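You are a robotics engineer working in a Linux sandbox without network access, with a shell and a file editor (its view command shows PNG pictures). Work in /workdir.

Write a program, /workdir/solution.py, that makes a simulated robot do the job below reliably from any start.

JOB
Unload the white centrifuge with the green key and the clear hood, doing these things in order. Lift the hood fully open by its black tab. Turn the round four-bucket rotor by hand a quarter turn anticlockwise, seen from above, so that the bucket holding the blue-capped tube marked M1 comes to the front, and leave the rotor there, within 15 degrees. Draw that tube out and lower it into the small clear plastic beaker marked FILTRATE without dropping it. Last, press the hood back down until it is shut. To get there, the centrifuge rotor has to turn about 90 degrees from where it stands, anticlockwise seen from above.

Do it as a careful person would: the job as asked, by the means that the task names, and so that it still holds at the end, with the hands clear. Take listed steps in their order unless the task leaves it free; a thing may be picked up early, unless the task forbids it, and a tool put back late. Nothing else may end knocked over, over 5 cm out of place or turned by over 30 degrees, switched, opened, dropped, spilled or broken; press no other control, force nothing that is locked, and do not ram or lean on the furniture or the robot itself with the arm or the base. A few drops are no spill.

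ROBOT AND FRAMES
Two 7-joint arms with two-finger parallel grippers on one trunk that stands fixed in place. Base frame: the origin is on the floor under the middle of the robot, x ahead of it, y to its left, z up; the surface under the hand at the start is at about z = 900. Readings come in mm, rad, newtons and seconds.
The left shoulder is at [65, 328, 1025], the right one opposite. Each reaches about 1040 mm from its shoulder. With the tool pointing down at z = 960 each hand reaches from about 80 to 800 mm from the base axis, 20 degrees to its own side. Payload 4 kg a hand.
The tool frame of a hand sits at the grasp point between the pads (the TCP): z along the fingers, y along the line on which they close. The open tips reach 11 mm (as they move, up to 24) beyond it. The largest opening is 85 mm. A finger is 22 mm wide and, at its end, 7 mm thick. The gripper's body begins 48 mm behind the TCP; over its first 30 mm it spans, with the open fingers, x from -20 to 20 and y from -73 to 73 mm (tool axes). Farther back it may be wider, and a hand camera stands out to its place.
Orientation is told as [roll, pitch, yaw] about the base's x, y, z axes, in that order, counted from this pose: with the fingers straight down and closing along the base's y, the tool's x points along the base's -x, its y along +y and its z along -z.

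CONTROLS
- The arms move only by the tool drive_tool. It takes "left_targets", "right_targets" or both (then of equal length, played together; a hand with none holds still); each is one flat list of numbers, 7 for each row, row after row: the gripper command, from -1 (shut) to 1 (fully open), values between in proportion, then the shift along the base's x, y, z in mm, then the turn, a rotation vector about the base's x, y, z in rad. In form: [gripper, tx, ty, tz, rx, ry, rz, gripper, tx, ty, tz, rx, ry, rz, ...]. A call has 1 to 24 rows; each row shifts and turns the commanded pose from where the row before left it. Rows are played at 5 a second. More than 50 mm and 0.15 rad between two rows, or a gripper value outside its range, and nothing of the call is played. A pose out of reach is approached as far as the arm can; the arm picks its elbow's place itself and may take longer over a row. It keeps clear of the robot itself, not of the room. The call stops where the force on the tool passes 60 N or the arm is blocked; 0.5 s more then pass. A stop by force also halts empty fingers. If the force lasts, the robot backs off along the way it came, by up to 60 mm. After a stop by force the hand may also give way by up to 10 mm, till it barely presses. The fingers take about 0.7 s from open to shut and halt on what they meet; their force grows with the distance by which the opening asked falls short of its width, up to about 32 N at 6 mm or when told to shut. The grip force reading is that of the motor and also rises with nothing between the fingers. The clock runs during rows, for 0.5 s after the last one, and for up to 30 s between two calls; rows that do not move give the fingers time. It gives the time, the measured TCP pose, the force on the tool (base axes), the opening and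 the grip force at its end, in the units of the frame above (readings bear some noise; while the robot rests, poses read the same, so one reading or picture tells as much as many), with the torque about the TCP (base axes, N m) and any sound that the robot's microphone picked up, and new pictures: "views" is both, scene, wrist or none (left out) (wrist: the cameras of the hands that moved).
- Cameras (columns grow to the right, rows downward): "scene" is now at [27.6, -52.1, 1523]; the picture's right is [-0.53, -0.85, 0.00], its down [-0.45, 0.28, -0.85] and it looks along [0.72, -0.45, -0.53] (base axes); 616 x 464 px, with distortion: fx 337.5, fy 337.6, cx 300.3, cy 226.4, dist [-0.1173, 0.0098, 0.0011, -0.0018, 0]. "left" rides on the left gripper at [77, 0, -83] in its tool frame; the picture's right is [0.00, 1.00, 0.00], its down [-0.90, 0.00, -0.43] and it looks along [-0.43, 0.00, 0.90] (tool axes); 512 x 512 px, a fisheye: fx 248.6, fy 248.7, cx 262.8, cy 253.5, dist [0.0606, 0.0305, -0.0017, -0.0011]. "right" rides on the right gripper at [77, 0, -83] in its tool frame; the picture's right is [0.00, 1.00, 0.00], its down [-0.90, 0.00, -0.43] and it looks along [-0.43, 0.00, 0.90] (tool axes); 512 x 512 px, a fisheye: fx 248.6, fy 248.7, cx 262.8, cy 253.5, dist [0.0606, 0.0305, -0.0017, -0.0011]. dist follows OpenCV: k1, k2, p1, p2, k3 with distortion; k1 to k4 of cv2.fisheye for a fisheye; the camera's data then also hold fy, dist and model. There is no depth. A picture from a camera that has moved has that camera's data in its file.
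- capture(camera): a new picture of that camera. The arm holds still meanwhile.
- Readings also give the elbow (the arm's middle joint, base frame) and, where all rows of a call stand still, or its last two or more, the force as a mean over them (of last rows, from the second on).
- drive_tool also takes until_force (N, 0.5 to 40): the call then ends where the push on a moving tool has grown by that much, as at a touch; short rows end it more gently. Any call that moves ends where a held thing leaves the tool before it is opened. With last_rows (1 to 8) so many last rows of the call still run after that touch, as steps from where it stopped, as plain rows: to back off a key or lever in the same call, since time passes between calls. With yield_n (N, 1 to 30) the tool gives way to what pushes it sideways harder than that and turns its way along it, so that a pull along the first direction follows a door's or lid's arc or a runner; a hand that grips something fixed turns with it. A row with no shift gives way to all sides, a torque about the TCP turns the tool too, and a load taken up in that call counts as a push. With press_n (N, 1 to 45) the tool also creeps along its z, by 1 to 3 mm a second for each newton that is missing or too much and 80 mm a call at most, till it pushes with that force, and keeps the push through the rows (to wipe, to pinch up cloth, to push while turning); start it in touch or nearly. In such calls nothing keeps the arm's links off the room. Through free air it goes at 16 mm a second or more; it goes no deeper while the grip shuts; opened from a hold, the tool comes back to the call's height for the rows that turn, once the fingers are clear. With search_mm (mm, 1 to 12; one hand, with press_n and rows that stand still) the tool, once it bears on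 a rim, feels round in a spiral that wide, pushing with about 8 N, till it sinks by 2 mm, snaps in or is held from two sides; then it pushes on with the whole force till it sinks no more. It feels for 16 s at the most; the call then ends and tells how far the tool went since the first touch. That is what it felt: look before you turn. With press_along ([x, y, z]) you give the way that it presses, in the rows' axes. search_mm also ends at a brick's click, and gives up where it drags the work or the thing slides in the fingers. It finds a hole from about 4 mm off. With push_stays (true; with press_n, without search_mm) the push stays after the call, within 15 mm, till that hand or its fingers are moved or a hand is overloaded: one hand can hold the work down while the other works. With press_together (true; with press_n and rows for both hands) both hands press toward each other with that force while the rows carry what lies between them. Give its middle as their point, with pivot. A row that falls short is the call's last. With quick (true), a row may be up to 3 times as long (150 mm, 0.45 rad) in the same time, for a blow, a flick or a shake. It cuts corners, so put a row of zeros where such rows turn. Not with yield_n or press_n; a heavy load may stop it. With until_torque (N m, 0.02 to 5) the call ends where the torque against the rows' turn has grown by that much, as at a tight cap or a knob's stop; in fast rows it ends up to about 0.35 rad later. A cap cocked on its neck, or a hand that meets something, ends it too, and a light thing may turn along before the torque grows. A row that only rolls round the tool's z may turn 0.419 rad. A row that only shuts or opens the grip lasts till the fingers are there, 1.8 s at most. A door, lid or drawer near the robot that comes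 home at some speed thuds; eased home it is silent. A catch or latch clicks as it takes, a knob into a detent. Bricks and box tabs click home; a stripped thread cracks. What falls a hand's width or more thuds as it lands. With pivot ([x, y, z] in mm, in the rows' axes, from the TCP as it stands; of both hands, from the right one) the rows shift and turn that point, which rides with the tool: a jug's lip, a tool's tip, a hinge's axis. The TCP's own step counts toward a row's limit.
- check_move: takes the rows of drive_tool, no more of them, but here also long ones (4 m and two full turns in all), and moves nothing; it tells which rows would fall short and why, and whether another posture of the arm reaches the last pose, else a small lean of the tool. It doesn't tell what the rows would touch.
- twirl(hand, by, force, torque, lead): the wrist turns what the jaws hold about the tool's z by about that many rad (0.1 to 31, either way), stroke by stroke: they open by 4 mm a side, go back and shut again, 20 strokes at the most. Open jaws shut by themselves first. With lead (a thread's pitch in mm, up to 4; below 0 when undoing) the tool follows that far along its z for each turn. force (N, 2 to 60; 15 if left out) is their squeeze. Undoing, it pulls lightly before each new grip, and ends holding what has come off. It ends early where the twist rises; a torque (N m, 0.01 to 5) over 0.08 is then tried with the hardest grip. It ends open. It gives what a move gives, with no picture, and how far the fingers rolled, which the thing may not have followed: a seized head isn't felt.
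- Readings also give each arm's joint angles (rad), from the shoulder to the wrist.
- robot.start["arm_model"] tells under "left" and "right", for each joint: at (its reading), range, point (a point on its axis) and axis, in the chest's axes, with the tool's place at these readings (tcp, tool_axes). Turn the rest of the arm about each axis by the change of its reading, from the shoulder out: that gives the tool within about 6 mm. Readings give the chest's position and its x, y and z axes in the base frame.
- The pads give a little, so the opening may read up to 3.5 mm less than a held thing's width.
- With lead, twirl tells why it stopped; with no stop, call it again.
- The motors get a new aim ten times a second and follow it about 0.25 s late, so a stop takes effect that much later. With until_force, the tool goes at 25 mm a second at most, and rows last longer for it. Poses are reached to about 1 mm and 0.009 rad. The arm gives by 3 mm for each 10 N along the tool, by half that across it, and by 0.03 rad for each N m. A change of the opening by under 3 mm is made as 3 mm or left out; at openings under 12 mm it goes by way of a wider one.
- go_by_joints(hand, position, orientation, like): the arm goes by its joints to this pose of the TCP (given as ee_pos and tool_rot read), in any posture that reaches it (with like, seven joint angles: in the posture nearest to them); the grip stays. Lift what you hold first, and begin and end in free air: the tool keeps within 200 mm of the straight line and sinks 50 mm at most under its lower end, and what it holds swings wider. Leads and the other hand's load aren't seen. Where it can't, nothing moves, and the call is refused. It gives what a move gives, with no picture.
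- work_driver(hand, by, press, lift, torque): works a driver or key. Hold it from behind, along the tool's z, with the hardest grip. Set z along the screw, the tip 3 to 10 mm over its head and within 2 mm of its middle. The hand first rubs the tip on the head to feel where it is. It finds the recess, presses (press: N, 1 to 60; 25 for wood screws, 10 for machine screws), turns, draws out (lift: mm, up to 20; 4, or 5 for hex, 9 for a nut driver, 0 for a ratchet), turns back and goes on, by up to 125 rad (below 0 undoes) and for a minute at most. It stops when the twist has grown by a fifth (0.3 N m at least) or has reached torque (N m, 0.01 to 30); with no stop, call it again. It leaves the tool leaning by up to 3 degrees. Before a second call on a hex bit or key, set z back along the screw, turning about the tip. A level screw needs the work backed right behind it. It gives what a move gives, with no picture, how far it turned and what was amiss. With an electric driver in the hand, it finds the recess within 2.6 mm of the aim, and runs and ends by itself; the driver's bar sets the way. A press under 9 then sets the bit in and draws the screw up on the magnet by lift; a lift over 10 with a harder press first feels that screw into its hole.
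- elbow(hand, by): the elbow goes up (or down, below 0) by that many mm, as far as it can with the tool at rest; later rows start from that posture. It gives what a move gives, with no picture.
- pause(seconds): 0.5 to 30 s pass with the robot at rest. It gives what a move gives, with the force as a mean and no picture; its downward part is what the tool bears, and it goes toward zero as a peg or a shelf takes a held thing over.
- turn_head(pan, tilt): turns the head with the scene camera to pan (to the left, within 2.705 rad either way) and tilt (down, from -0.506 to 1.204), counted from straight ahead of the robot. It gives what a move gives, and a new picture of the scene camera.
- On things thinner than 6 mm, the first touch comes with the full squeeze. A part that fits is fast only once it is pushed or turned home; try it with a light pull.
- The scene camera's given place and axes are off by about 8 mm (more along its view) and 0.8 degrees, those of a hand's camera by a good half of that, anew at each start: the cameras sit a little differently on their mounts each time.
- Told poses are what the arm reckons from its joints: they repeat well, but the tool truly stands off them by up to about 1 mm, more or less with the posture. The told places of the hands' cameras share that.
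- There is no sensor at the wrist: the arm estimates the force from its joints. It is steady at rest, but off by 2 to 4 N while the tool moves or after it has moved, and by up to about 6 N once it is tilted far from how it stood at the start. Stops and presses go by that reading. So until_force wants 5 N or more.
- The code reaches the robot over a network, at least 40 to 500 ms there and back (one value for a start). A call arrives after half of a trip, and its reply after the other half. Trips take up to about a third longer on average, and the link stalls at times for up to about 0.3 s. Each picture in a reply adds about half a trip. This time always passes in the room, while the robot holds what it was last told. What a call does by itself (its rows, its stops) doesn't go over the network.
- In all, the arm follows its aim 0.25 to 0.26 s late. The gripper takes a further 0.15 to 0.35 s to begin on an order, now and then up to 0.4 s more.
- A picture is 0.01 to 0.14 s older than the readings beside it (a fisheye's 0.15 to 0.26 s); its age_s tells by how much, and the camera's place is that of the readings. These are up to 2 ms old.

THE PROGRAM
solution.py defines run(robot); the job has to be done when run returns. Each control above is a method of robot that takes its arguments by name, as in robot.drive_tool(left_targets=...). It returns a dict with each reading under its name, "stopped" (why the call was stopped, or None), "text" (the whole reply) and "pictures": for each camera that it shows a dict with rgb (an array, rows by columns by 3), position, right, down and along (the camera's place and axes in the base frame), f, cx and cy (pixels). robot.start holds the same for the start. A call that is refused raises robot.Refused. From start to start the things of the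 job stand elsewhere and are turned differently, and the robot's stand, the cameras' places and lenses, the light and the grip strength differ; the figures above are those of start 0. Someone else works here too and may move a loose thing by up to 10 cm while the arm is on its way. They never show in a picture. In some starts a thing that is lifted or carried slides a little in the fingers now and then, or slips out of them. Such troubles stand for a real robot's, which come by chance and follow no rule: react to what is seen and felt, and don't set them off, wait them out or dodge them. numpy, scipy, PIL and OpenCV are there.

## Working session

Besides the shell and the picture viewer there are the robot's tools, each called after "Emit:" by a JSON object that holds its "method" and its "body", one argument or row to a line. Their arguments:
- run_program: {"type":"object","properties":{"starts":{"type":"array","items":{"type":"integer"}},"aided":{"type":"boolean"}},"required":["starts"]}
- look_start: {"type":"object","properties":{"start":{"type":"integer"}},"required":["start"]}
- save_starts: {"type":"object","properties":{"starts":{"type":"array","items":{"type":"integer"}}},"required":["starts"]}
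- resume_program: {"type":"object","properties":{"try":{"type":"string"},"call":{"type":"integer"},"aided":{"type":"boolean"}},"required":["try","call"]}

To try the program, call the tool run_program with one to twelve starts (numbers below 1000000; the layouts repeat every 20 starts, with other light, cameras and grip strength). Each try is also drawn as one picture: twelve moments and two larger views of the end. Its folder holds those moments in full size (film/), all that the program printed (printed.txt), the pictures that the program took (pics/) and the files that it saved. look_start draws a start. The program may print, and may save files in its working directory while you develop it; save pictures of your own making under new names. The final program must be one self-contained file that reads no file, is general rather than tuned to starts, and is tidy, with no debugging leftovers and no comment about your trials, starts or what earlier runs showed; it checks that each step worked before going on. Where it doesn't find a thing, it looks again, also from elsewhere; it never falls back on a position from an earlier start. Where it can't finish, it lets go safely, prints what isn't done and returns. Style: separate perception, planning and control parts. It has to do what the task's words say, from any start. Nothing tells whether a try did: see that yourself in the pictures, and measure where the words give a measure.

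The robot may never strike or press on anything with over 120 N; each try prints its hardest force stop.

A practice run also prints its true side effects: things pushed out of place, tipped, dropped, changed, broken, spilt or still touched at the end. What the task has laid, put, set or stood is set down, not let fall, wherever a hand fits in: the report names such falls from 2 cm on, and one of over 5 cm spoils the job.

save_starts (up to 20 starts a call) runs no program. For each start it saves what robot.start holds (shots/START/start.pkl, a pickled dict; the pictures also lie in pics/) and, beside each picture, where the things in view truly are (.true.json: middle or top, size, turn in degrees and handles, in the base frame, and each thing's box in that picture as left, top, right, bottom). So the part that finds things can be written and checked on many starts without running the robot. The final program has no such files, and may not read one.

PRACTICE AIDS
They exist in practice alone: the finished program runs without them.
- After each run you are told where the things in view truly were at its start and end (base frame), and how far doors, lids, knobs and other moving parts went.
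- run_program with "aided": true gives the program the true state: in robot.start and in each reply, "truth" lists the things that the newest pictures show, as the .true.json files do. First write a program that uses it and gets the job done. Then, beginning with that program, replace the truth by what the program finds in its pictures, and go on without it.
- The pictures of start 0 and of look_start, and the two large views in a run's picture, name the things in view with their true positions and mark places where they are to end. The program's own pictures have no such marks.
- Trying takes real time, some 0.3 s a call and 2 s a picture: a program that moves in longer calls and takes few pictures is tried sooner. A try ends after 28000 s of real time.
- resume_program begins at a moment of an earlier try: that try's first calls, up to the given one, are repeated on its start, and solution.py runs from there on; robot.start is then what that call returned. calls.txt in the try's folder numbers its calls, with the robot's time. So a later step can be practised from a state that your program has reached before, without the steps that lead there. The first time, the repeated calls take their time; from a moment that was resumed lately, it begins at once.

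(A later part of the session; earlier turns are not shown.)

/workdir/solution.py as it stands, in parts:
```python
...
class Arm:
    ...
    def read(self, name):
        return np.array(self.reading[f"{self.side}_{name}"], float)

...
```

Emit:
{"method": "run_program", "body": {
  "starts": [160,162,164,165,169,173,175,176,177,178]
}}

```text
start 160: the program ran to its end; ended at 288 s after 136 calls; force stops 0; side effects: none; picture: runs/032_start160/film.png
truly, at the start (base frame, mm): centrifuge lid middle [709.0, -525.0, 1047.0], turned to -0.0 degrees (shut 0.0, open 88.0); centrifuge rotor middle [711.0, -527.0, 996.0], turned to -0.0 degrees (shut 0.0, open 360.0); centrifuge tube middle [745.0, -493.0, 1031.0], turned 45.0 degrees; plastic beaker middle [342.0, -360.0, 935.0], turned 8.0 degrees; centrifuge start key middle [567.0, -468.0, 963.0], slid to -0.0 (shut 0.0, open 3.0); centrifuge tube middle [602.0, -233.0, 941.0], turned -141.0 degrees; centrifuge tube middle [634.0, -200.0, 941.0], turned -131.0 degrees; tube rack middle [651.0, -184.0, 915.0], turned -135.0 degrees; mud bench third unit top drawer middle [398.0, -468.0, 768.0], slid to 0.0 (shut 0.0, open 400.0); centrifuge tube middle [667.0, -168.0, 941.0], turned -133.0 degrees; centrifuge middle [686.0, -502.0, 968.0], turned -135.0 degrees
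truly, at the end (base frame, mm): centrifuge lid middle [709.0, -525.0, 1047.0], turned to -0.0 degrees (shut 0.0, open 88.0); centrifuge rotor middle [711.0, -527.0, 996.0], turned to 88.5 degrees (shut 0.0, open 360.0); centrifuge tube middle [341.0, -358.0, 941.0], turned -154.0 degrees; plastic beaker middle [341.0, -359.0, 935.0], turned 9.0 degrees; centrifuge start key middle [567.0, -468.0, 963.0], slid to -0.0 (shut 0.0, open 3.0); centrifuge tube middle [602.0, -233.0, 941.0], turned -141.0 degrees; centrifuge tube middle [634.0, -200.0, 941.0], turned -131.0 degrees; centrifuge middle [686.0, -502.0, 968.0], turned -135.0 degrees; centrifuge tube middle [667.0, -168.0, 941.0], turned -133.0 degrees; tube rack middle [651.0, -184.0, 915.0], turned -135.0 degrees; water bath start key middle [836.0, -171.0, 959.0], slid to -0.0 (shut 0.0, open 3.0); mud bench third unit top drawer middle [398.0, -468.0, 768.0], slid to 0.0 (shut 0.0, open 400.0)
truly, parts that move: centrifuge lid turns from 0 (shut) to 88 (open) degrees: -0 at the start, -0 to 86.4 on the way, -0 at the end; centrifuge rotor turns from 0 (shut) to 360 (open) degrees: -0 at the start, -0.1 to 88.7 on the way, 88.5 at the end; centrifuge start key slides from 0 (shut) to 3 (open) mm: -0 at the start, -0 to -0 on the way, -0 at the end; mud bench third unit top drawer slides from 0 (shut) to 400 (open) mm: 0 at the start, 0 to 0 on the way, 0 at the end; water bath start key slides from 0 (shut) to 3 (open) mm: -0 at the start, -0 to -0 on the way, -0 at the end; water bath temp dial turns from 0 (shut) to 180 (open) degrees: 0 at the start, 0 to 0 on the way, 0 at the end; filter vent valve turns from 0 (shut) to 90 (open) degrees: 90 at the start, 90 to 90 on the way, 90 at the end; water bath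 hood turns from 0 (shut) to 88 (open) degrees: -0 at the start, -0 to -0 on the way, -0 at the end
Done.

start 162: the program ran to its end; ended at 296 s after 136 calls; force stops 0; side effects: none; picture: runs/032_start162/film.png
truly, at the start (base frame, mm): centrifuge lid middle [525.0, 780.0, 1047.0], turned to -0.0 degrees (shut 0.0, open 88.0); centrifuge rotor middle [527.0, 781.0, 996.0], turned to -0.0 degrees (shut 0.0, open 360.0); centrifuge tube middle [493.0, 815.0, 1031.0], turned 135.0 degrees; plastic beaker middle [566.0, 387.0, 935.0], turned -35.0 degrees; centrifuge tube middle [200.0, 705.0, 941.0], turned -41.0 degrees; centrifuge tube middle [233.0, 672.0, 941.0], turned -51.0 degrees; centrifuge tube middle [168.0, 738.0, 941.0], turned -43.0 degrees; tube rack middle [184.0, 721.0, 915.0], turned -45.0 degrees; water bath start key middle [171.0, 907.0, 959.0], slid to -0.0 (shut 0.0, open 3.0); water bath temp dial middle [115.0, 949.0, 961.0], turned to 0.0 degrees (shut 0.0, open 180.0); centrifuge start key middle [468.0, 637.0, 963.0], slid to -0.0 (shut 0.0, open 3.0); centrifuge middle [502.0, 757.0, 968.0], turned -45.0 degrees; microfibre cloth middle [-68.0, 920.0, 901.0], its own corners [[-288.0, 941.0, 866.0], [-59.0, 713.0, 862.0], [155.0, 915.0, 903.0], [-67.0, 1142.0, 905.0]], 96% lying open; water bath hood middle [199.0, 1076.0, 1061.0], turned to -0.0 degrees (shut 0.0, open 88.0)
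truly, at the end (base frame, mm): centrifuge lid middle [525.0, 780.0, 1047.0], turned to -0.0 degrees (shut 0.0, open 88.0); centrifuge rotor middle [527.0, 781.0, 996.0], turned to 89.5 degrees (shut 0.0, open 360.0); centrifuge tube middle [566.0, 388.0, 941.0], turned -135.0 degrees; plastic beaker middle [566.0, 387.0, 935.0], turned -35.0 degrees; centrifuge start key middle [468.0, 637.0, 963.0], slid to -0.0 (shut 0.0, open 3.0); centrifuge tube middle [233.0, 672.0, 941.0], turned -51.0 degrees; centrifuge tube middle [200.0, 705.0, 941.0], turned -41.0 degrees; centrifuge middle [502.0, 757.0, 968.0], turned -45.0 degrees; centrifuge tube middle [168.0, 738.0, 941.0], turned -43.0 degrees; tube rack middle [184.0, 721.0, 915.0], turned -45.0 degrees; mud bench third unit top drawer middle [468.0, 468.0, 768.0], slid to 0.0 (shut 0.0, open 400.0)
truly, parts that move: centrifuge lid turns from 0 (shut) to 88 (open) degrees: -0 at the start, -0 to 86.4 on the way, -0 at the end; centrifuge rotor turns from 0 (shut) to 360 (open) degrees: -0 at the start, -0.3 to 89.5 on the way, 89.5 at the end; water bath start key slides from 0 (shut) to 3 (open) mm: -0 at the start, -0 to -0 on the way, -0 at the end; water bath temp dial turns from 0 (shut) to 180 (open) degrees: 0 at the start, 0 to 0 on the way, 0 at the end; centrifuge start key slides from 0 (shut) to 3 (open) mm: -0 at the start, -0 to -0 on the way, -0 at the end; water bath hood turns from 0 (shut) to 88 (open) degrees: -0 at the start, -0 to -0 on the way, -0 at the end; mud bench third unit top drawer slides from 0 (shut) to 400 (open) mm: 0 at the start, 0 to 0 on the way, 0 at the end; filter vent valve turns from 0 (shut) to 90 (open) degrees: 90 at the start, 90 to 90 on the way, 90 at the end
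Done.

start 164: the program ran to its end; ended at 284 s after 134 calls; force stops 0; side effects: none; picture: runs/032_start164/film.png
truly, at the start (base frame, mm): centrifuge lid middle [709.0, -525.0, 1047.0], turned to -0.0 degrees (shut 0.0, open 88.0); centrifuge rotor middle [711.0, -527.0, 996.0], turned to -0.0 degrees (shut 0.0, open 360.0); centrifuge tube middle [745.0, -493.0, 1031.0], turned 45.0 degrees; plastic beaker middle [281.0, -583.0, 935.0], turned 31.0 degrees; centrifuge start key middle [567.0, -468.0, 963.0], slid to -0.0 (shut 0.0, open 3.0); centrifuge tube middle [602.0, -233.0, 941.0], turned -141.0 degrees; centrifuge tube middle [634.0, -200.0, 941.0], turned -131.0 degrees; tube rack middle [651.0, -184.0, 915.0], turned -135.0 degrees; mud bench third unit top drawer middle [398.0, -468.0, 768.0], slid to 0.0 (shut 0.0, open 400.0); centrifuge tube middle [667.0, -168.0, 941.0], turned -133.0 degrees; centrifuge middle [686.0, -502.0, 968.0], turned -135.0 degrees
truly, at the end (base frame, mm): centrifuge lid middle [709.0, -525.0, 1047.0], turned to -0.0 degrees (shut 0.0, open 88.0); centrifuge rotor middle [711.0, -527.0, 996.0], turned to 90.6 degrees (shut 0.0, open 360.0); centrifuge tube middle [280.0, -584.0, 941.0], turned 166.0 degrees; plastic beaker middle [280.0, -584.0, 935.0], turned 31.0 degrees; centrifuge start key middle [567.0, -468.0, 963.0], slid to -0.0 (shut 0.0, open 3.0); centrifuge tube middle [602.0, -233.0, 941.0], turned -141.0 degrees; centrifuge tube middle [634.0, -200.0, 941.0], turned -131.0 degrees; centrifuge middle [686.0, -502.0, 968.0], turned -135.0 degrees; centrifuge tube middle [667.0, -168.0, 941.0], turned -133.0 degrees; tube rack middle [651.0, -184.0, 915.0], turned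 -135.0 degrees; water bath start key middle [836.0, -171.0, 959.0], slid to -0.0 (shut 0.0, open 3.0); mud bench third unit top drawer middle [398.0, -468.0, 768.0], slid to 0.0 (shut 0.0, open 400.0)
truly, parts that move: centrifuge lid turns from 0 (shut) to 88 (open) degrees: -0 at the start, -0 to 86.5 on the way, -0 at the end; centrifuge rotor turns from 0 (shut) to 360 (open) degrees: -0 at the start, -0.2 to 90.6 on the way, 90.6 at the end; centrifuge start key slides from 0 (shut) to 3 (open) mm: -0 at the start, -0 to -0 on the way, -0 at the end; mud bench third unit top drawer slides from 0 (shut) to 400 (open) mm: 0 at the start, 0 to 0 on the way, 0 at the end; water bath start key slides from 0 (shut) to 3 (open) mm: -0 at the start, -0 to -0 on the way, -0 at the end; water bath temp dial turns from 0 (shut) to 180 (open) degrees: 0 at the start, 0 to 0 on the way, 0 at the end; water bath hood turns from 0 (shut) to 88 (open) degrees: -0 at the start, -0 to -0 on the way, -0 at the end; filter pump switch turns from 0 (shut) to 90 (open) degrees: 0 at the start, 0 to 0 on the way, 0 at the end
Done.

start 165: the program ran to its end; ended at 317 s after 134 calls; force stops 0; side effects: none; picture: runs/032_start165/film.png
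truly, at the start (base frame, mm): centrifuge lid middle [709.0, -525.0, 1047.0], turned to -0.0 degrees (shut 0.0, open 88.0); centrifuge rotor middle [711.0, -527.0, 996.0], turned to -0.0 degrees (shut 0.0, open 360.0); centrifuge tube middle [745.0, -493.0, 1031.0], turned 45.0 degrees; plastic beaker middle [472.0, -382.0, 935.0], turned -115.0 degrees; centrifuge start key middle [567.0, -468.0, 963.0], slid to -0.0 (shut 0.0, open 3.0); centrifuge tube middle [602.0, -233.0, 941.0], turned -141.0 degrees; centrifuge tube middle [634.0, -200.0, 941.0], turned -131.0 degrees; tube rack middle [651.0, -184.0, 915.0], turned -135.0 degrees; mud bench third unit top drawer middle [398.0, -468.0, 768.0], slid to 0.0 (shut 0.0, open 400.0); centrifuge tube middle [667.0, -168.0, 941.0], turned -133.0 degrees; centrifuge middle [686.0, -502.0, 968.0], turned -135.0 degrees
truly, at the end (base frame, mm): centrifuge lid middle [709.0, -525.0, 1047.0], turned to -0.0 degrees (shut 0.0, open 88.0); centrifuge rotor middle [711.0, -527.0, 996.0], turned to 89.5 degrees (shut 0.0, open 360.0); centrifuge tube middle [473.0, -382.0, 941.0], turned 135.0 degrees; plastic beaker middle [472.0, -382.0, 935.0], turned -115.0 degrees; centrifuge start key middle [567.0, -468.0, 963.0], slid to -0.0 (shut 0.0, open 3.0); centrifuge tube middle [602.0, -233.0, 941.0], turned -141.0 degrees; centrifuge tube middle [634.0, -200.0, 941.0], turned -131.0 degrees; centrifuge middle [686.0, -502.0, 968.0], turned -135.0 degrees; centrifuge tube middle [667.0, -168.0, 941.0], turned -133.0 degrees; tube rack middle [651.0, -184.0, 915.0], turned -135.0 degrees; water bath start key middle [836.0, -171.0, 959.0], slid to -0.0 (shut 0.0, open 3.0); mud bench third unit top drawer middle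 [398.0, -468.0, 768.0], slid to 0.0 (shut 0.0, open 400.0)
truly, parts that move: centrifuge lid turns from 0 (shut) to 88 (open) degrees: -0 at the start, -0 to 86.5 on the way, -0 at the end; centrifuge rotor turns from 0 (shut) to 360 (open) degrees: -0 at the start, -0 to 89.5 on the way, 89.5 at the end; centrifuge start key slides from 0 (shut) to 3 (open) mm: -0 at the start, -0 to -0 on the way, -0 at the end; mud bench third unit top drawer slides from 0 (shut) to 400 (open) mm: 0 at the start, 0 to 0 on the way, 0 at the end; water bath start key slides from 0 (shut) to 3 (open) mm: -0 at the start, -0 to -0 on the way, -0 at the end; filter vent valve turns from 0 (shut) to 90 (open) degrees: 90 at the start, 90 to 90 on the way, 90 at the end; water bath temp dial turns from 0 (shut) to 180 (open) degrees: 0 at the start, 0 to 0 on the way, 0 at the end; water bath hood turns from 0 (shut) to 88 (open) degrees: -0 at the start, -0 to -0 on the way, -0 at the end
Done.

start 169: the program ran to its end; ended at 279 s after 134 calls; force stops 0; side effects: none; picture: runs/032_start169/film.png
truly, at the start (base frame, mm): centrifuge lid middle [709.0, -525.0, 1047.0], turned to -0.0 degrees (shut 0.0, open 88.0); centrifuge rotor middle [711.0, -527.0, 996.0], turned to -0.0 degrees (shut 0.0, open 360.0); centrifuge tube middle [745.0, -493.0, 1031.0], turned 45.0 degrees; plastic beaker middle [361.0, -453.0, 935.0], turned 7.0 degrees; centrifuge start key middle [567.0, -468.0, 963.0], slid to -0.0 (shut 0.0, open 3.0); centrifuge tube middle [602.0, -233.0, 941.0], turned -141.0 degrees; centrifuge tube middle [634.0, -200.0, 941.0], turned -131.0 degrees; tube rack middle [651.0, -184.0, 915.0], turned -135.0 degrees; mud bench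 third unit top drawer middle [398.0, -468.0, 768.0], slid to 0.0 (shut 0.0, open 400.0); centrifuge tube middle [667.0, -168.0, 941.0], turned -133.0 degrees; centrifuge middle [686.0, -502.0, 968.0], turned -135.0 degrees
truly, at the end (base frame, mm): centrifuge lid middle [709.0, -525.0, 1047.0], turned to -0.0 degrees (shut 0.0, open 88.0); centrifuge rotor middle [711.0, -527.0, 996.0], turned to 92.9 degrees (shut 0.0, open 360.0); centrifuge tube middle [362.0, -452.0, 941.0], turned 122.0 degrees; plastic beaker middle [361.0, -453.0, 935.0], turned 7.0 degrees; centrifuge start key middle [567.0, -468.0, 963.0], slid to -0.0 (shut 0.0, open 3.0); centrifuge tube middle [602.0, -233.0, 941.0], turned -141.0 degrees; centrifuge tube middle [634.0, -200.0, 941.0], turned -131.0 degrees; centrifuge middle [686.0, -502.0, 968.0], turned -135.0 degrees; centrifuge tube middle [667.0, -168.0, 941.0], turned -133.0 degrees; tube rack middle [651.0, -184.0, 915.0], turned -135.0 degrees; water bath start key middle [836.0, -171.0, 959.0], slid to -0.0 (shut 0.0, open 3.0); mud bench third unit top drawer middle [398.0, -468.0, 768.0], slid to 0.0 (shut 0.0, open 400.0)
truly, parts that move: centrifuge lid turns from 0 (shut) to 88 (open) degrees: -0 at the start, -0 to 86.4 on the way, -0 at the end; centrifuge rotor turns from 0 (shut) to 360 (open) degrees: -0 at the start, -0 to 92.9 on the way, 92.9 at the end; centrifuge start key slides from 0 (shut) to 3 (open) mm: -0 at the start, -0 to -0 on the way, -0 at the end; mud bench third unit top drawer slides from 0 (shut) to 400 (open) mm: 0 at the start, 0 to 0 on the way, 0 at the end; water bath start key slides from 0 (shut) to 3 (open) mm: -0 at the start, -0 to -0 on the way, -0 at the end; filter vent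 valve turns from 0 (shut) to 90 (open) degrees: 90 at the start, 90 to 90 on the way, 90 at the end; water bath temp dial turns from 0 (shut) to 180 (open) degrees: 0 at the start, 0 to 0 on the way, 0 at the end; water bath hood turns from 0 (shut) to 88 (open) degrees: -0 at the start, -0 to -0 on the way, -0 at the end
Done.

start 173: the program ran to its end; ended at 293 s after 132 calls; force stops 0; side effects: none; picture: runs/032_start173/film.png
truly, at the start (base frame, mm): centrifuge lid middle [709.0, -525.0, 1047.0], turned to -0.0 degrees (shut 0.0, open 88.0); centrifuge rotor middle [711.0, -527.0, 996.0], turned to -0.0 degrees (shut 0.0, open 360.0); centrifuge tube middle [745.0, -493.0, 1031.0], turned 45.0 degrees; plastic beaker middle [362.0, -477.0, 935.0], turned 97.0 degrees; centrifuge start key middle [567.0, -468.0, 963.0], slid to -0.0 (shut 0.0, open 3.0); centrifuge tube middle [602.0, -233.0, 941.0], turned -141.0 degrees; centrifuge tube middle [634.0, -200.0, 941.0], turned -131.0 degrees; tube rack middle [651.0, -184.0, 915.0], turned -135.0 degrees; mud bench third unit top drawer middle [398.0, -468.0, 768.0], slid to 0.0 (shut 0.0, open 400.0); centrifuge tube middle [667.0, -168.0, 941.0], turned -133.0 degrees; centrifuge middle [686.0, -502.0, 968.0], turned -135.0 degrees
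truly, at the end (base frame, mm): centrifuge lid middle [709.0, -525.0, 1047.0], turned to -0.0 degrees (shut 0.0, open 88.0); centrifuge rotor middle [711.0, -527.0, 996.0], turned to 89.7 degrees (shut 0.0, open 360.0); centrifuge tube middle [361.0, -477.0, 941.0], turned 120.0 degrees; plastic beaker middle [361.0, -477.0, 935.0], turned 97.0 degrees; centrifuge start key middle [567.0, -468.0, 963.0], slid to -0.0 (shut 0.0, open 3.0); centrifuge tube middle [602.0, -233.0, 941.0], turned -141.0 degrees; centrifuge tube middle [634.0, -200.0, 941.0], turned -131.0 degrees; centrifuge middle [686.0, -502.0, 968.0], turned -135.0 degrees; centrifuge tube middle [667.0, -168.0, 941.0], turned -133.0 degrees; tube rack middle [651.0, -184.0, 915.0], turned -135.0 degrees; water bath start key middle [836.0, -171.0, 959.0], slid to -0.0 (shut 0.0, open 3.0); mud bench third unit top drawer middle [398.0, -468.0, 768.0], slid to 0.0 (shut 0.0, open 400.0)
truly, parts that move: centrifuge lid turns from 0 (shut) to 88 (open) degrees: -0 at the start, -0 to 86.4 on the way, -0 at the end; centrifuge rotor turns from 0 (shut) to 360 (open) degrees: -0 at the start, -0 to 89.7 on the way, 89.7 at the end; centrifuge start key slides from 0 (shut) to 3 (open) mm: -0 at the start, -0 to -0 on the way, -0 at the end; mud bench third unit top drawer slides from 0 (shut) to 400 (open) mm: 0 at the start, 0 to 0 on the way, 0 at the end; water bath start key slides from 0 (shut) to 3 (open) mm: -0 at the start, -0 to -0 on the way, -0 at the end; filter vent valve turns from 0 (shut) to 90 (open) degrees: 90 at the start, 90 to 90 on the way, 90 at the end; water bath temp dial turns from 0 (shut) to 180 (open) degrees: 0 at the start, 0 to 0 on the way, 0 at the end; water bath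 hood turns from 0 (shut) to 88 (open) degrees: -0 at the start, -0 to -0 on the way, -0 at the end
Done.

start 175: the program ran to its end; ended at 303 s after 134 calls; force stops 0; side effects: none; picture: runs/032_start175/film.png
truly, at the start (base frame, mm): centrifuge lid middle [709.0, -525.0, 1047.0], turned to -0.0 degrees (shut 0.0, open 88.0); centrifuge rotor middle [711.0, -527.0, 996.0], turned to -0.0 degrees (shut 0.0, open 360.0); centrifuge tube middle [745.0, -493.0, 1031.0], turned 45.0 degrees; plastic beaker middle [481.0, -351.0, 935.0], turned -140.0 degrees; centrifuge start key middle [567.0, -468.0, 963.0], slid to -0.0 (shut 0.0, open 3.0); centrifuge tube middle [602.0, -233.0, 941.0], turned -141.0 degrees; centrifuge tube middle [634.0, -200.0, 941.0], turned -131.0 degrees; tube rack middle [651.0, -184.0, 915.0], turned -135.0 degrees; mud bench third unit top drawer middle [398.0, -468.0, 768.0], slid to 0.0 (shut 0.0, open 400.0); centrifuge tube middle [667.0, -168.0, 941.0], turned -133.0 degrees; centrifuge middle [686.0, -502.0, 968.0], turned -135.0 degrees
truly, at the end (base frame, mm): centrifuge lid middle [709.0, -525.0, 1047.0], turned to -0.0 degrees (shut 0.0, open 88.0); centrifuge rotor middle [711.0, -527.0, 996.0], turned to 91.5 degrees (shut 0.0, open 360.0); centrifuge tube middle [481.0, -350.0, 941.0], turned 137.0 degrees; plastic beaker middle [481.0, -351.0, 935.0], turned -140.0 degrees; centrifuge start key middle [567.0, -468.0, 963.0], slid to -0.0 (shut 0.0, open 3.0); centrifuge tube middle [602.0, -233.0, 941.0], turned -141.0 degrees; centrifuge tube middle [634.0, -200.0, 941.0], turned -131.0 degrees; centrifuge middle [686.0, -502.0, 968.0], turned -135.0 degrees; centrifuge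 tube middle [667.0, -168.0, 941.0], turned -133.0 degrees; tube rack middle [651.0, -184.0, 915.0], turned -135.0 degrees; water bath start key middle [836.0, -171.0, 959.0], slid to -0.0 (shut 0.0, open 3.0); mud bench third unit top drawer middle [398.0, -468.0, 768.0], slid to 0.0 (shut 0.0, open 400.0)
truly, parts that move: centrifuge lid turns from 0 (shut) to 88 (open) degrees: -0 at the start, -0 to 86.4 on the way, -0 at the end; centrifuge rotor turns from 0 (shut) to 360 (open) degrees: -0 at the start, -0 to 91.5 on the way, 91.5 at the end; centrifuge start key slides from 0 (shut) to 3 (open) mm: -0 at the start, -0 to -0 on the way, -0 at the end; mud bench third unit top drawer slides from 0 (shut) to 400 (open) mm: 0 at the start, 0 to 0 on the way, 0 at the end; water bath start key slides from 0 (shut) to 3 (open) mm: -0 at the start, -0 to -0 on the way, -0 at the end; water bath temp dial turns from 0 (shut) to 180 (open) degrees: 0 at the start, 0 to 0 on the way, 0 at the end; water bath hood turns from 0 (shut) to 88 (open) degrees: -0 at the start, -0 to -0 on the way, -0 at the end; mud bench third unit second drawer slides from 0 (shut) to 400 (open) mm: 0 at the start, 0 to 0 on the way, 0 at the end
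Done.

start 176: the program ran to its end; ended at 297 s after 136 calls; force stops 0; side effects: none; picture: runs/032_start176/film.png
truly, at the start (base frame, mm): centrifuge lid middle [709.0, -525.0, 1047.0], turned to -0.0 degrees (shut 0.0, open 88.0); centrifuge rotor middle [711.0, -527.0, 996.0], turned to -0.0 degrees (shut 0.0, open 360.0); centrifuge tube middle [745.0, -493.0, 1031.0], turned 45.0 degrees; plastic beaker middle [332.0, -386.0, 935.0], turned 152.0 degrees; centrifuge start key middle [567.0, -468.0, 963.0], slid to -0.0 (shut 0.0, open 3.0); centrifuge tube middle [602.0, -233.0, 941.0], turned -141.0 degrees; centrifuge tube middle [634.0, -200.0, 941.0], turned -131.0 degrees; tube rack middle [651.0, -184.0, 915.0], turned -135.0 degrees; mud bench third unit top drawer middle [398.0, -468.0, 768.0], slid to 0.0 (shut 0.0, open 400.0); centrifuge tube middle [667.0, -168.0, 941.0], turned -133.0 degrees; centrifuge middle [686.0, -502.0, 968.0], turned -135.0 degrees
truly, at the end (base frame, mm): centrifuge lid middle [709.0, -525.0, 1047.0], turned to -0.0 degrees (shut 0.0, open 88.0); centrifuge rotor middle [711.0, -527.0, 996.0], turned to 90.9 degrees (shut 0.0, open 360.0); centrifuge tube middle [330.0, -388.0, 941.0], turned -158.0 degrees; plastic beaker middle [332.0, -386.0, 935.0], turned 153.0 degrees; centrifuge start key middle [567.0, -468.0, 963.0], slid to -0.0 (shut 0.0, open 3.0); centrifuge tube middle [602.0, -233.0, 941.0], turned -141.0 degrees; centrifuge tube middle [634.0, -200.0, 941.0], turned -131.0 degrees; centrifuge middle [686.0, -502.0, 968.0], turned -135.0 degrees; centrifuge tube middle [667.0, -168.0, 941.0], turned -133.0 degrees; tube rack middle [651.0, -184.0, 915.0],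 turned -135.0 degrees; water bath start key middle [836.0, -171.0, 959.0], slid to -0.0 (shut 0.0, open 3.0); mud bench third unit top drawer middle [398.0, -468.0, 768.0], slid to 0.0 (shut 0.0, open 400.0)
truly, parts that move: centrifuge lid turns from 0 (shut) to 88 (open) degrees: -0 at the start, -0 to 86.6 on the way, -0 at the end; centrifuge rotor turns from 0 (shut) to 360 (open) degrees: -0 at the start, -0 to 90.9 on the way, 90.9 at the end; centrifuge start key slides from 0 (shut) to 3 (open) mm: -0 at the start, -0 to -0 on the way, -0 at the end; mud bench third unit top drawer slides from 0 (shut) to 400 (open) mm: 0 at the start, 0 to 0 on the way, 0 at the end; water bath start key slides from 0 (shut) to 3 (open) mm: -0 at the start, -0 to -0 on the way, -0 at the end; filter vent valve turns from 0 (shut) to 90 (open) degrees: 90 at the start, 90 to 90 on the way, 90 at the end; water bath temp dial turns from 0 (shut) to 180 (open) degrees: 0 at the start, 0 to 0 on the way, 0 at the end; water bath hood turns from 0 (shut) to 88 (open) degrees: -0 at the start, -0 to -0 on the way, -0 at the end
Done.

start 177: the program ran to its end; ended at 282 s after 143 calls; force stops 0; side effects: none; picture: runs/032_start177/film.png
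truly, at the start (base frame, mm): centrifuge lid middle [737.0, 568.0, 1047.0], turned to -0.0 degrees (shut 0.0, open 88.0); centrifuge rotor middle [739.0, 569.0, 996.0], turned to -0.0 degrees (shut 0.0, open 360.0); centrifuge tube middle [705.0, 603.0, 1031.0], turned 135.0 degrees; plastic beaker middle [517.0, 233.0, 935.0], turned -121.0 degrees; centrifuge tube middle [445.0, 460.0, 941.0], turned -51.0 degrees; centrifuge tube middle [412.0, 493.0, 941.0], turned -41.0 degrees; centrifuge tube middle [380.0, 525.0, 941.0], turned -43.0 degrees; tube rack middle [396.0, 509.0, 915.0], turned -45.0 degrees; centrifuge start key middle [680.0, 425.0, 963.0], slid to -0.0 (shut 0.0, open 3.0); water bath start key middle [384.0, 695.0, 959.0], slid to -0.0 (shut 0.0, open 3.0); water bath temp dial middle [327.0, 737.0, 961.0], turned to 0.0 degrees (shut 0.0, open 180.0)
truly, at the end (base frame, mm): centrifuge lid middle [737.0, 568.0, 1047.0], turned to -0.0 degrees (shut 0.0, open 88.0); centrifuge rotor middle [739.0, 569.0, 996.0], turned to 88.4 degrees (shut 0.0, open 360.0); centrifuge tube middle [516.0, 231.0, 941.0], turned 145.0 degrees; plastic beaker middle [517.0, 233.0, 935.0], turned -121.0 degrees; centrifuge start key middle [680.0, 425.0, 963.0], slid to -0.0 (shut 0.0, open 3.0); centrifuge tube middle [445.0, 460.0, 941.0], turned -51.0 degrees; centrifuge tube middle [412.0, 493.0, 941.0], turned -41.0 degrees; centrifuge middle [714.0, 544.0, 968.0], turned -45.0 degrees; centrifuge tube middle [380.0, 525.0, 941.0], turned -43.0 degrees; tube rack middle [396.0, 509.0, 915.0], turned -45.0 degrees; water bath start key middle [384.0, 695.0, 959.0], slid to -0.0 (shut 0.0, open 3.0); mud bench third unit top drawer middle [680.0,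 256.0, 768.0], slid to 0.0 (shut 0.0, open 400.0)
truly, parts that move: centrifuge lid turns from 0 (shut) to 88 (open) degrees: -0 at the start, -0 to 86.4 on the way, -0 at the end; centrifuge rotor turns from 0 (shut) to 360 (open) degrees: -0 at the start, -2.5 to 88.5 on the way, 88.4 at the end; centrifuge start key slides from 0 (shut) to 3 (open) mm: -0 at the start, -0 to -0 on the way, -0 at the end; water bath start key slides from 0 (shut) to 3 (open) mm: -0 at the start, -0 to -0 on the way, -0 at the end; water bath temp dial turns from 0 (shut) to 180 (open) degrees: 0 at the start, 0 to 0 on the way, 0 at the end; mud bench third unit top drawer slides from 0 (shut) to 400 (open) mm: 0 at the start, 0 to 0 on the way, 0 at the end; water bath hood turns from 0 (shut) to 88 (open) degrees: -0 at the start, -0 to -0 on the way, -0 at the end; mud bench third unit second drawer slides from 0 (shut) to 400 (open) mm: 0 at the start, 0 to 0 on the way, 0 at the end
Done.

start 178: the program ran to its end; ended at 312 s after 136 calls; force stops 0; side effects: none; picture: runs/032_start178/film.png
truly, at the start (base frame, mm): centrifuge lid middle [525.0, 709.0, 1047.0], turned to -0.0 degrees (shut 0.0, open 88.0); centrifuge rotor middle [527.0, 711.0, 996.0], turned to -0.0 degrees (shut 0.0, open 360.0); centrifuge tube middle [493.0, 745.0, 1031.0], turned 135.0 degrees; plastic beaker middle [544.0, 180.0, 935.0], turned 84.0 degrees; centrifuge tube middle [168.0, 667.0, 941.0], turned -43.0 degrees; centrifuge tube middle [200.0, 634.0, 941.0], turned -41.0 degrees; centrifuge tube middle [233.0, 602.0, 941.0], turned -51.0 degrees; tube rack middle [184.0, 651.0, 915.0], turned -45.0 degrees; water bath start key middle [171.0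, 836.0, 959.0], slid to -0.0 (shut 0.0, open 3.0); water bath temp dial middle [115.0, 878.0, 961.0], turned to 0.0 degrees (shut 0.0, open 180.0); water bath hood middle [199.0, 1005.0, 1061.0], turned to -0.0 degrees (shut 0.0, open 88.0); centrifuge start key middle [468.0, 567.0, 963.0], slid to -0.0 (shut 0.0, open 3.0); microfibre cloth middle [-68.0, 850.0, 901.0], its own corners [[-288.0, 870.0, 866.0], [-59.0, 642.0, 862.0], [155.0, 844.0, 903.0], [-67.0, 1071.0, 905.0]], 96% lying open; water bath middle [184.0, 990.0, 981.0], turned -45.0 degrees; centrifuge middle [502.0, 686.0, 968.0], turned -45.0 degrees
truly, at the end (base frame, mm): centrifuge lid middle [525.0, 709.0, 1047.0], turned to -0.0 degrees (shut 0.0, open 88.0); centrifuge rotor middle [527.0, 711.0, 996.0], turned to 86.3 degrees (shut 0.0, open 360.0); centrifuge tube middle [547.0, 179.0, 941.0], turned 162.0 degrees; plastic beaker middle [544.0, 180.0, 935.0], turned 84.0 degrees; centrifuge start key middle [468.0, 567.0, 963.0], slid to -0.0 (shut 0.0, open 3.0); centrifuge tube middle [233.0, 602.0, 941.0], turned -51.0 degrees; centrifuge tube middle [200.0, 634.0, 941.0], turned -41.0 degrees; centrifuge tube middle [168.0, 667.0, 941.0], turned -43.0 degrees; centrifuge middle [502.0, 686.0, 968.0], turned -45.0 degrees; tube rack middle [184.0, 651.0, 915.0], turned -45.0 degrees; water bath start key middle [171.0, 836.0, 959.0], slid to -0.0 (shut 0.0, open 3.0); mud bench third unit top drawer middle [468.0, 398.0, 768.0], slid to 0.0 (shut 0.0, open 400.0)
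truly, parts that move: centrifuge lid turns from 0 (shut) to 88 (open) degrees: -0 at the start, -0 to 86.5 on the way, -0 at the end; centrifuge rotor turns from 0 (shut) to 360 (open) degrees: -0 at the start, -0.2 to 86.3 on the way, 86.3 at the end; water bath start key slides from 0 (shut) to 3 (open) mm: -0 at the start, -0 to -0 on the way, -0 at the end; water bath temp dial turns from 0 (shut) to 180 (open) degrees: 0 at the start, 0 to 0 on the way, 0 at the end; water bath hood turns from 0 (shut) to 88 (open) degrees: -0 at the start, -0 to -0 on the way, -0 at the end; centrifuge start key slides from 0 (shut) to 3 (open) mm: -0 at the start, -0 to -0 on the way, -0 at the end; mud bench third unit top drawer slides from 0 (shut) to 400 (open) mm: 0 at the start, 0 to 0 on the way, 0 at the end; filter vent valve turns from 0 (shut) to 90 (open) degrees: 90 at the start, 90 to 90 on the way, 90 at the end
Done.
```

```bash
cd /workdir && cmp solution.py tmp/final_v2.py && echo identical && wc -l solution.py && python3 -c "import ast;ast.parse(open('solution.py').read());print('parses')" && grep -nE "open\(|pickle|truth|imwrite|np\.save|np\.load" solution.py | head
```

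```text
identical
1383 solution.py
parses
```

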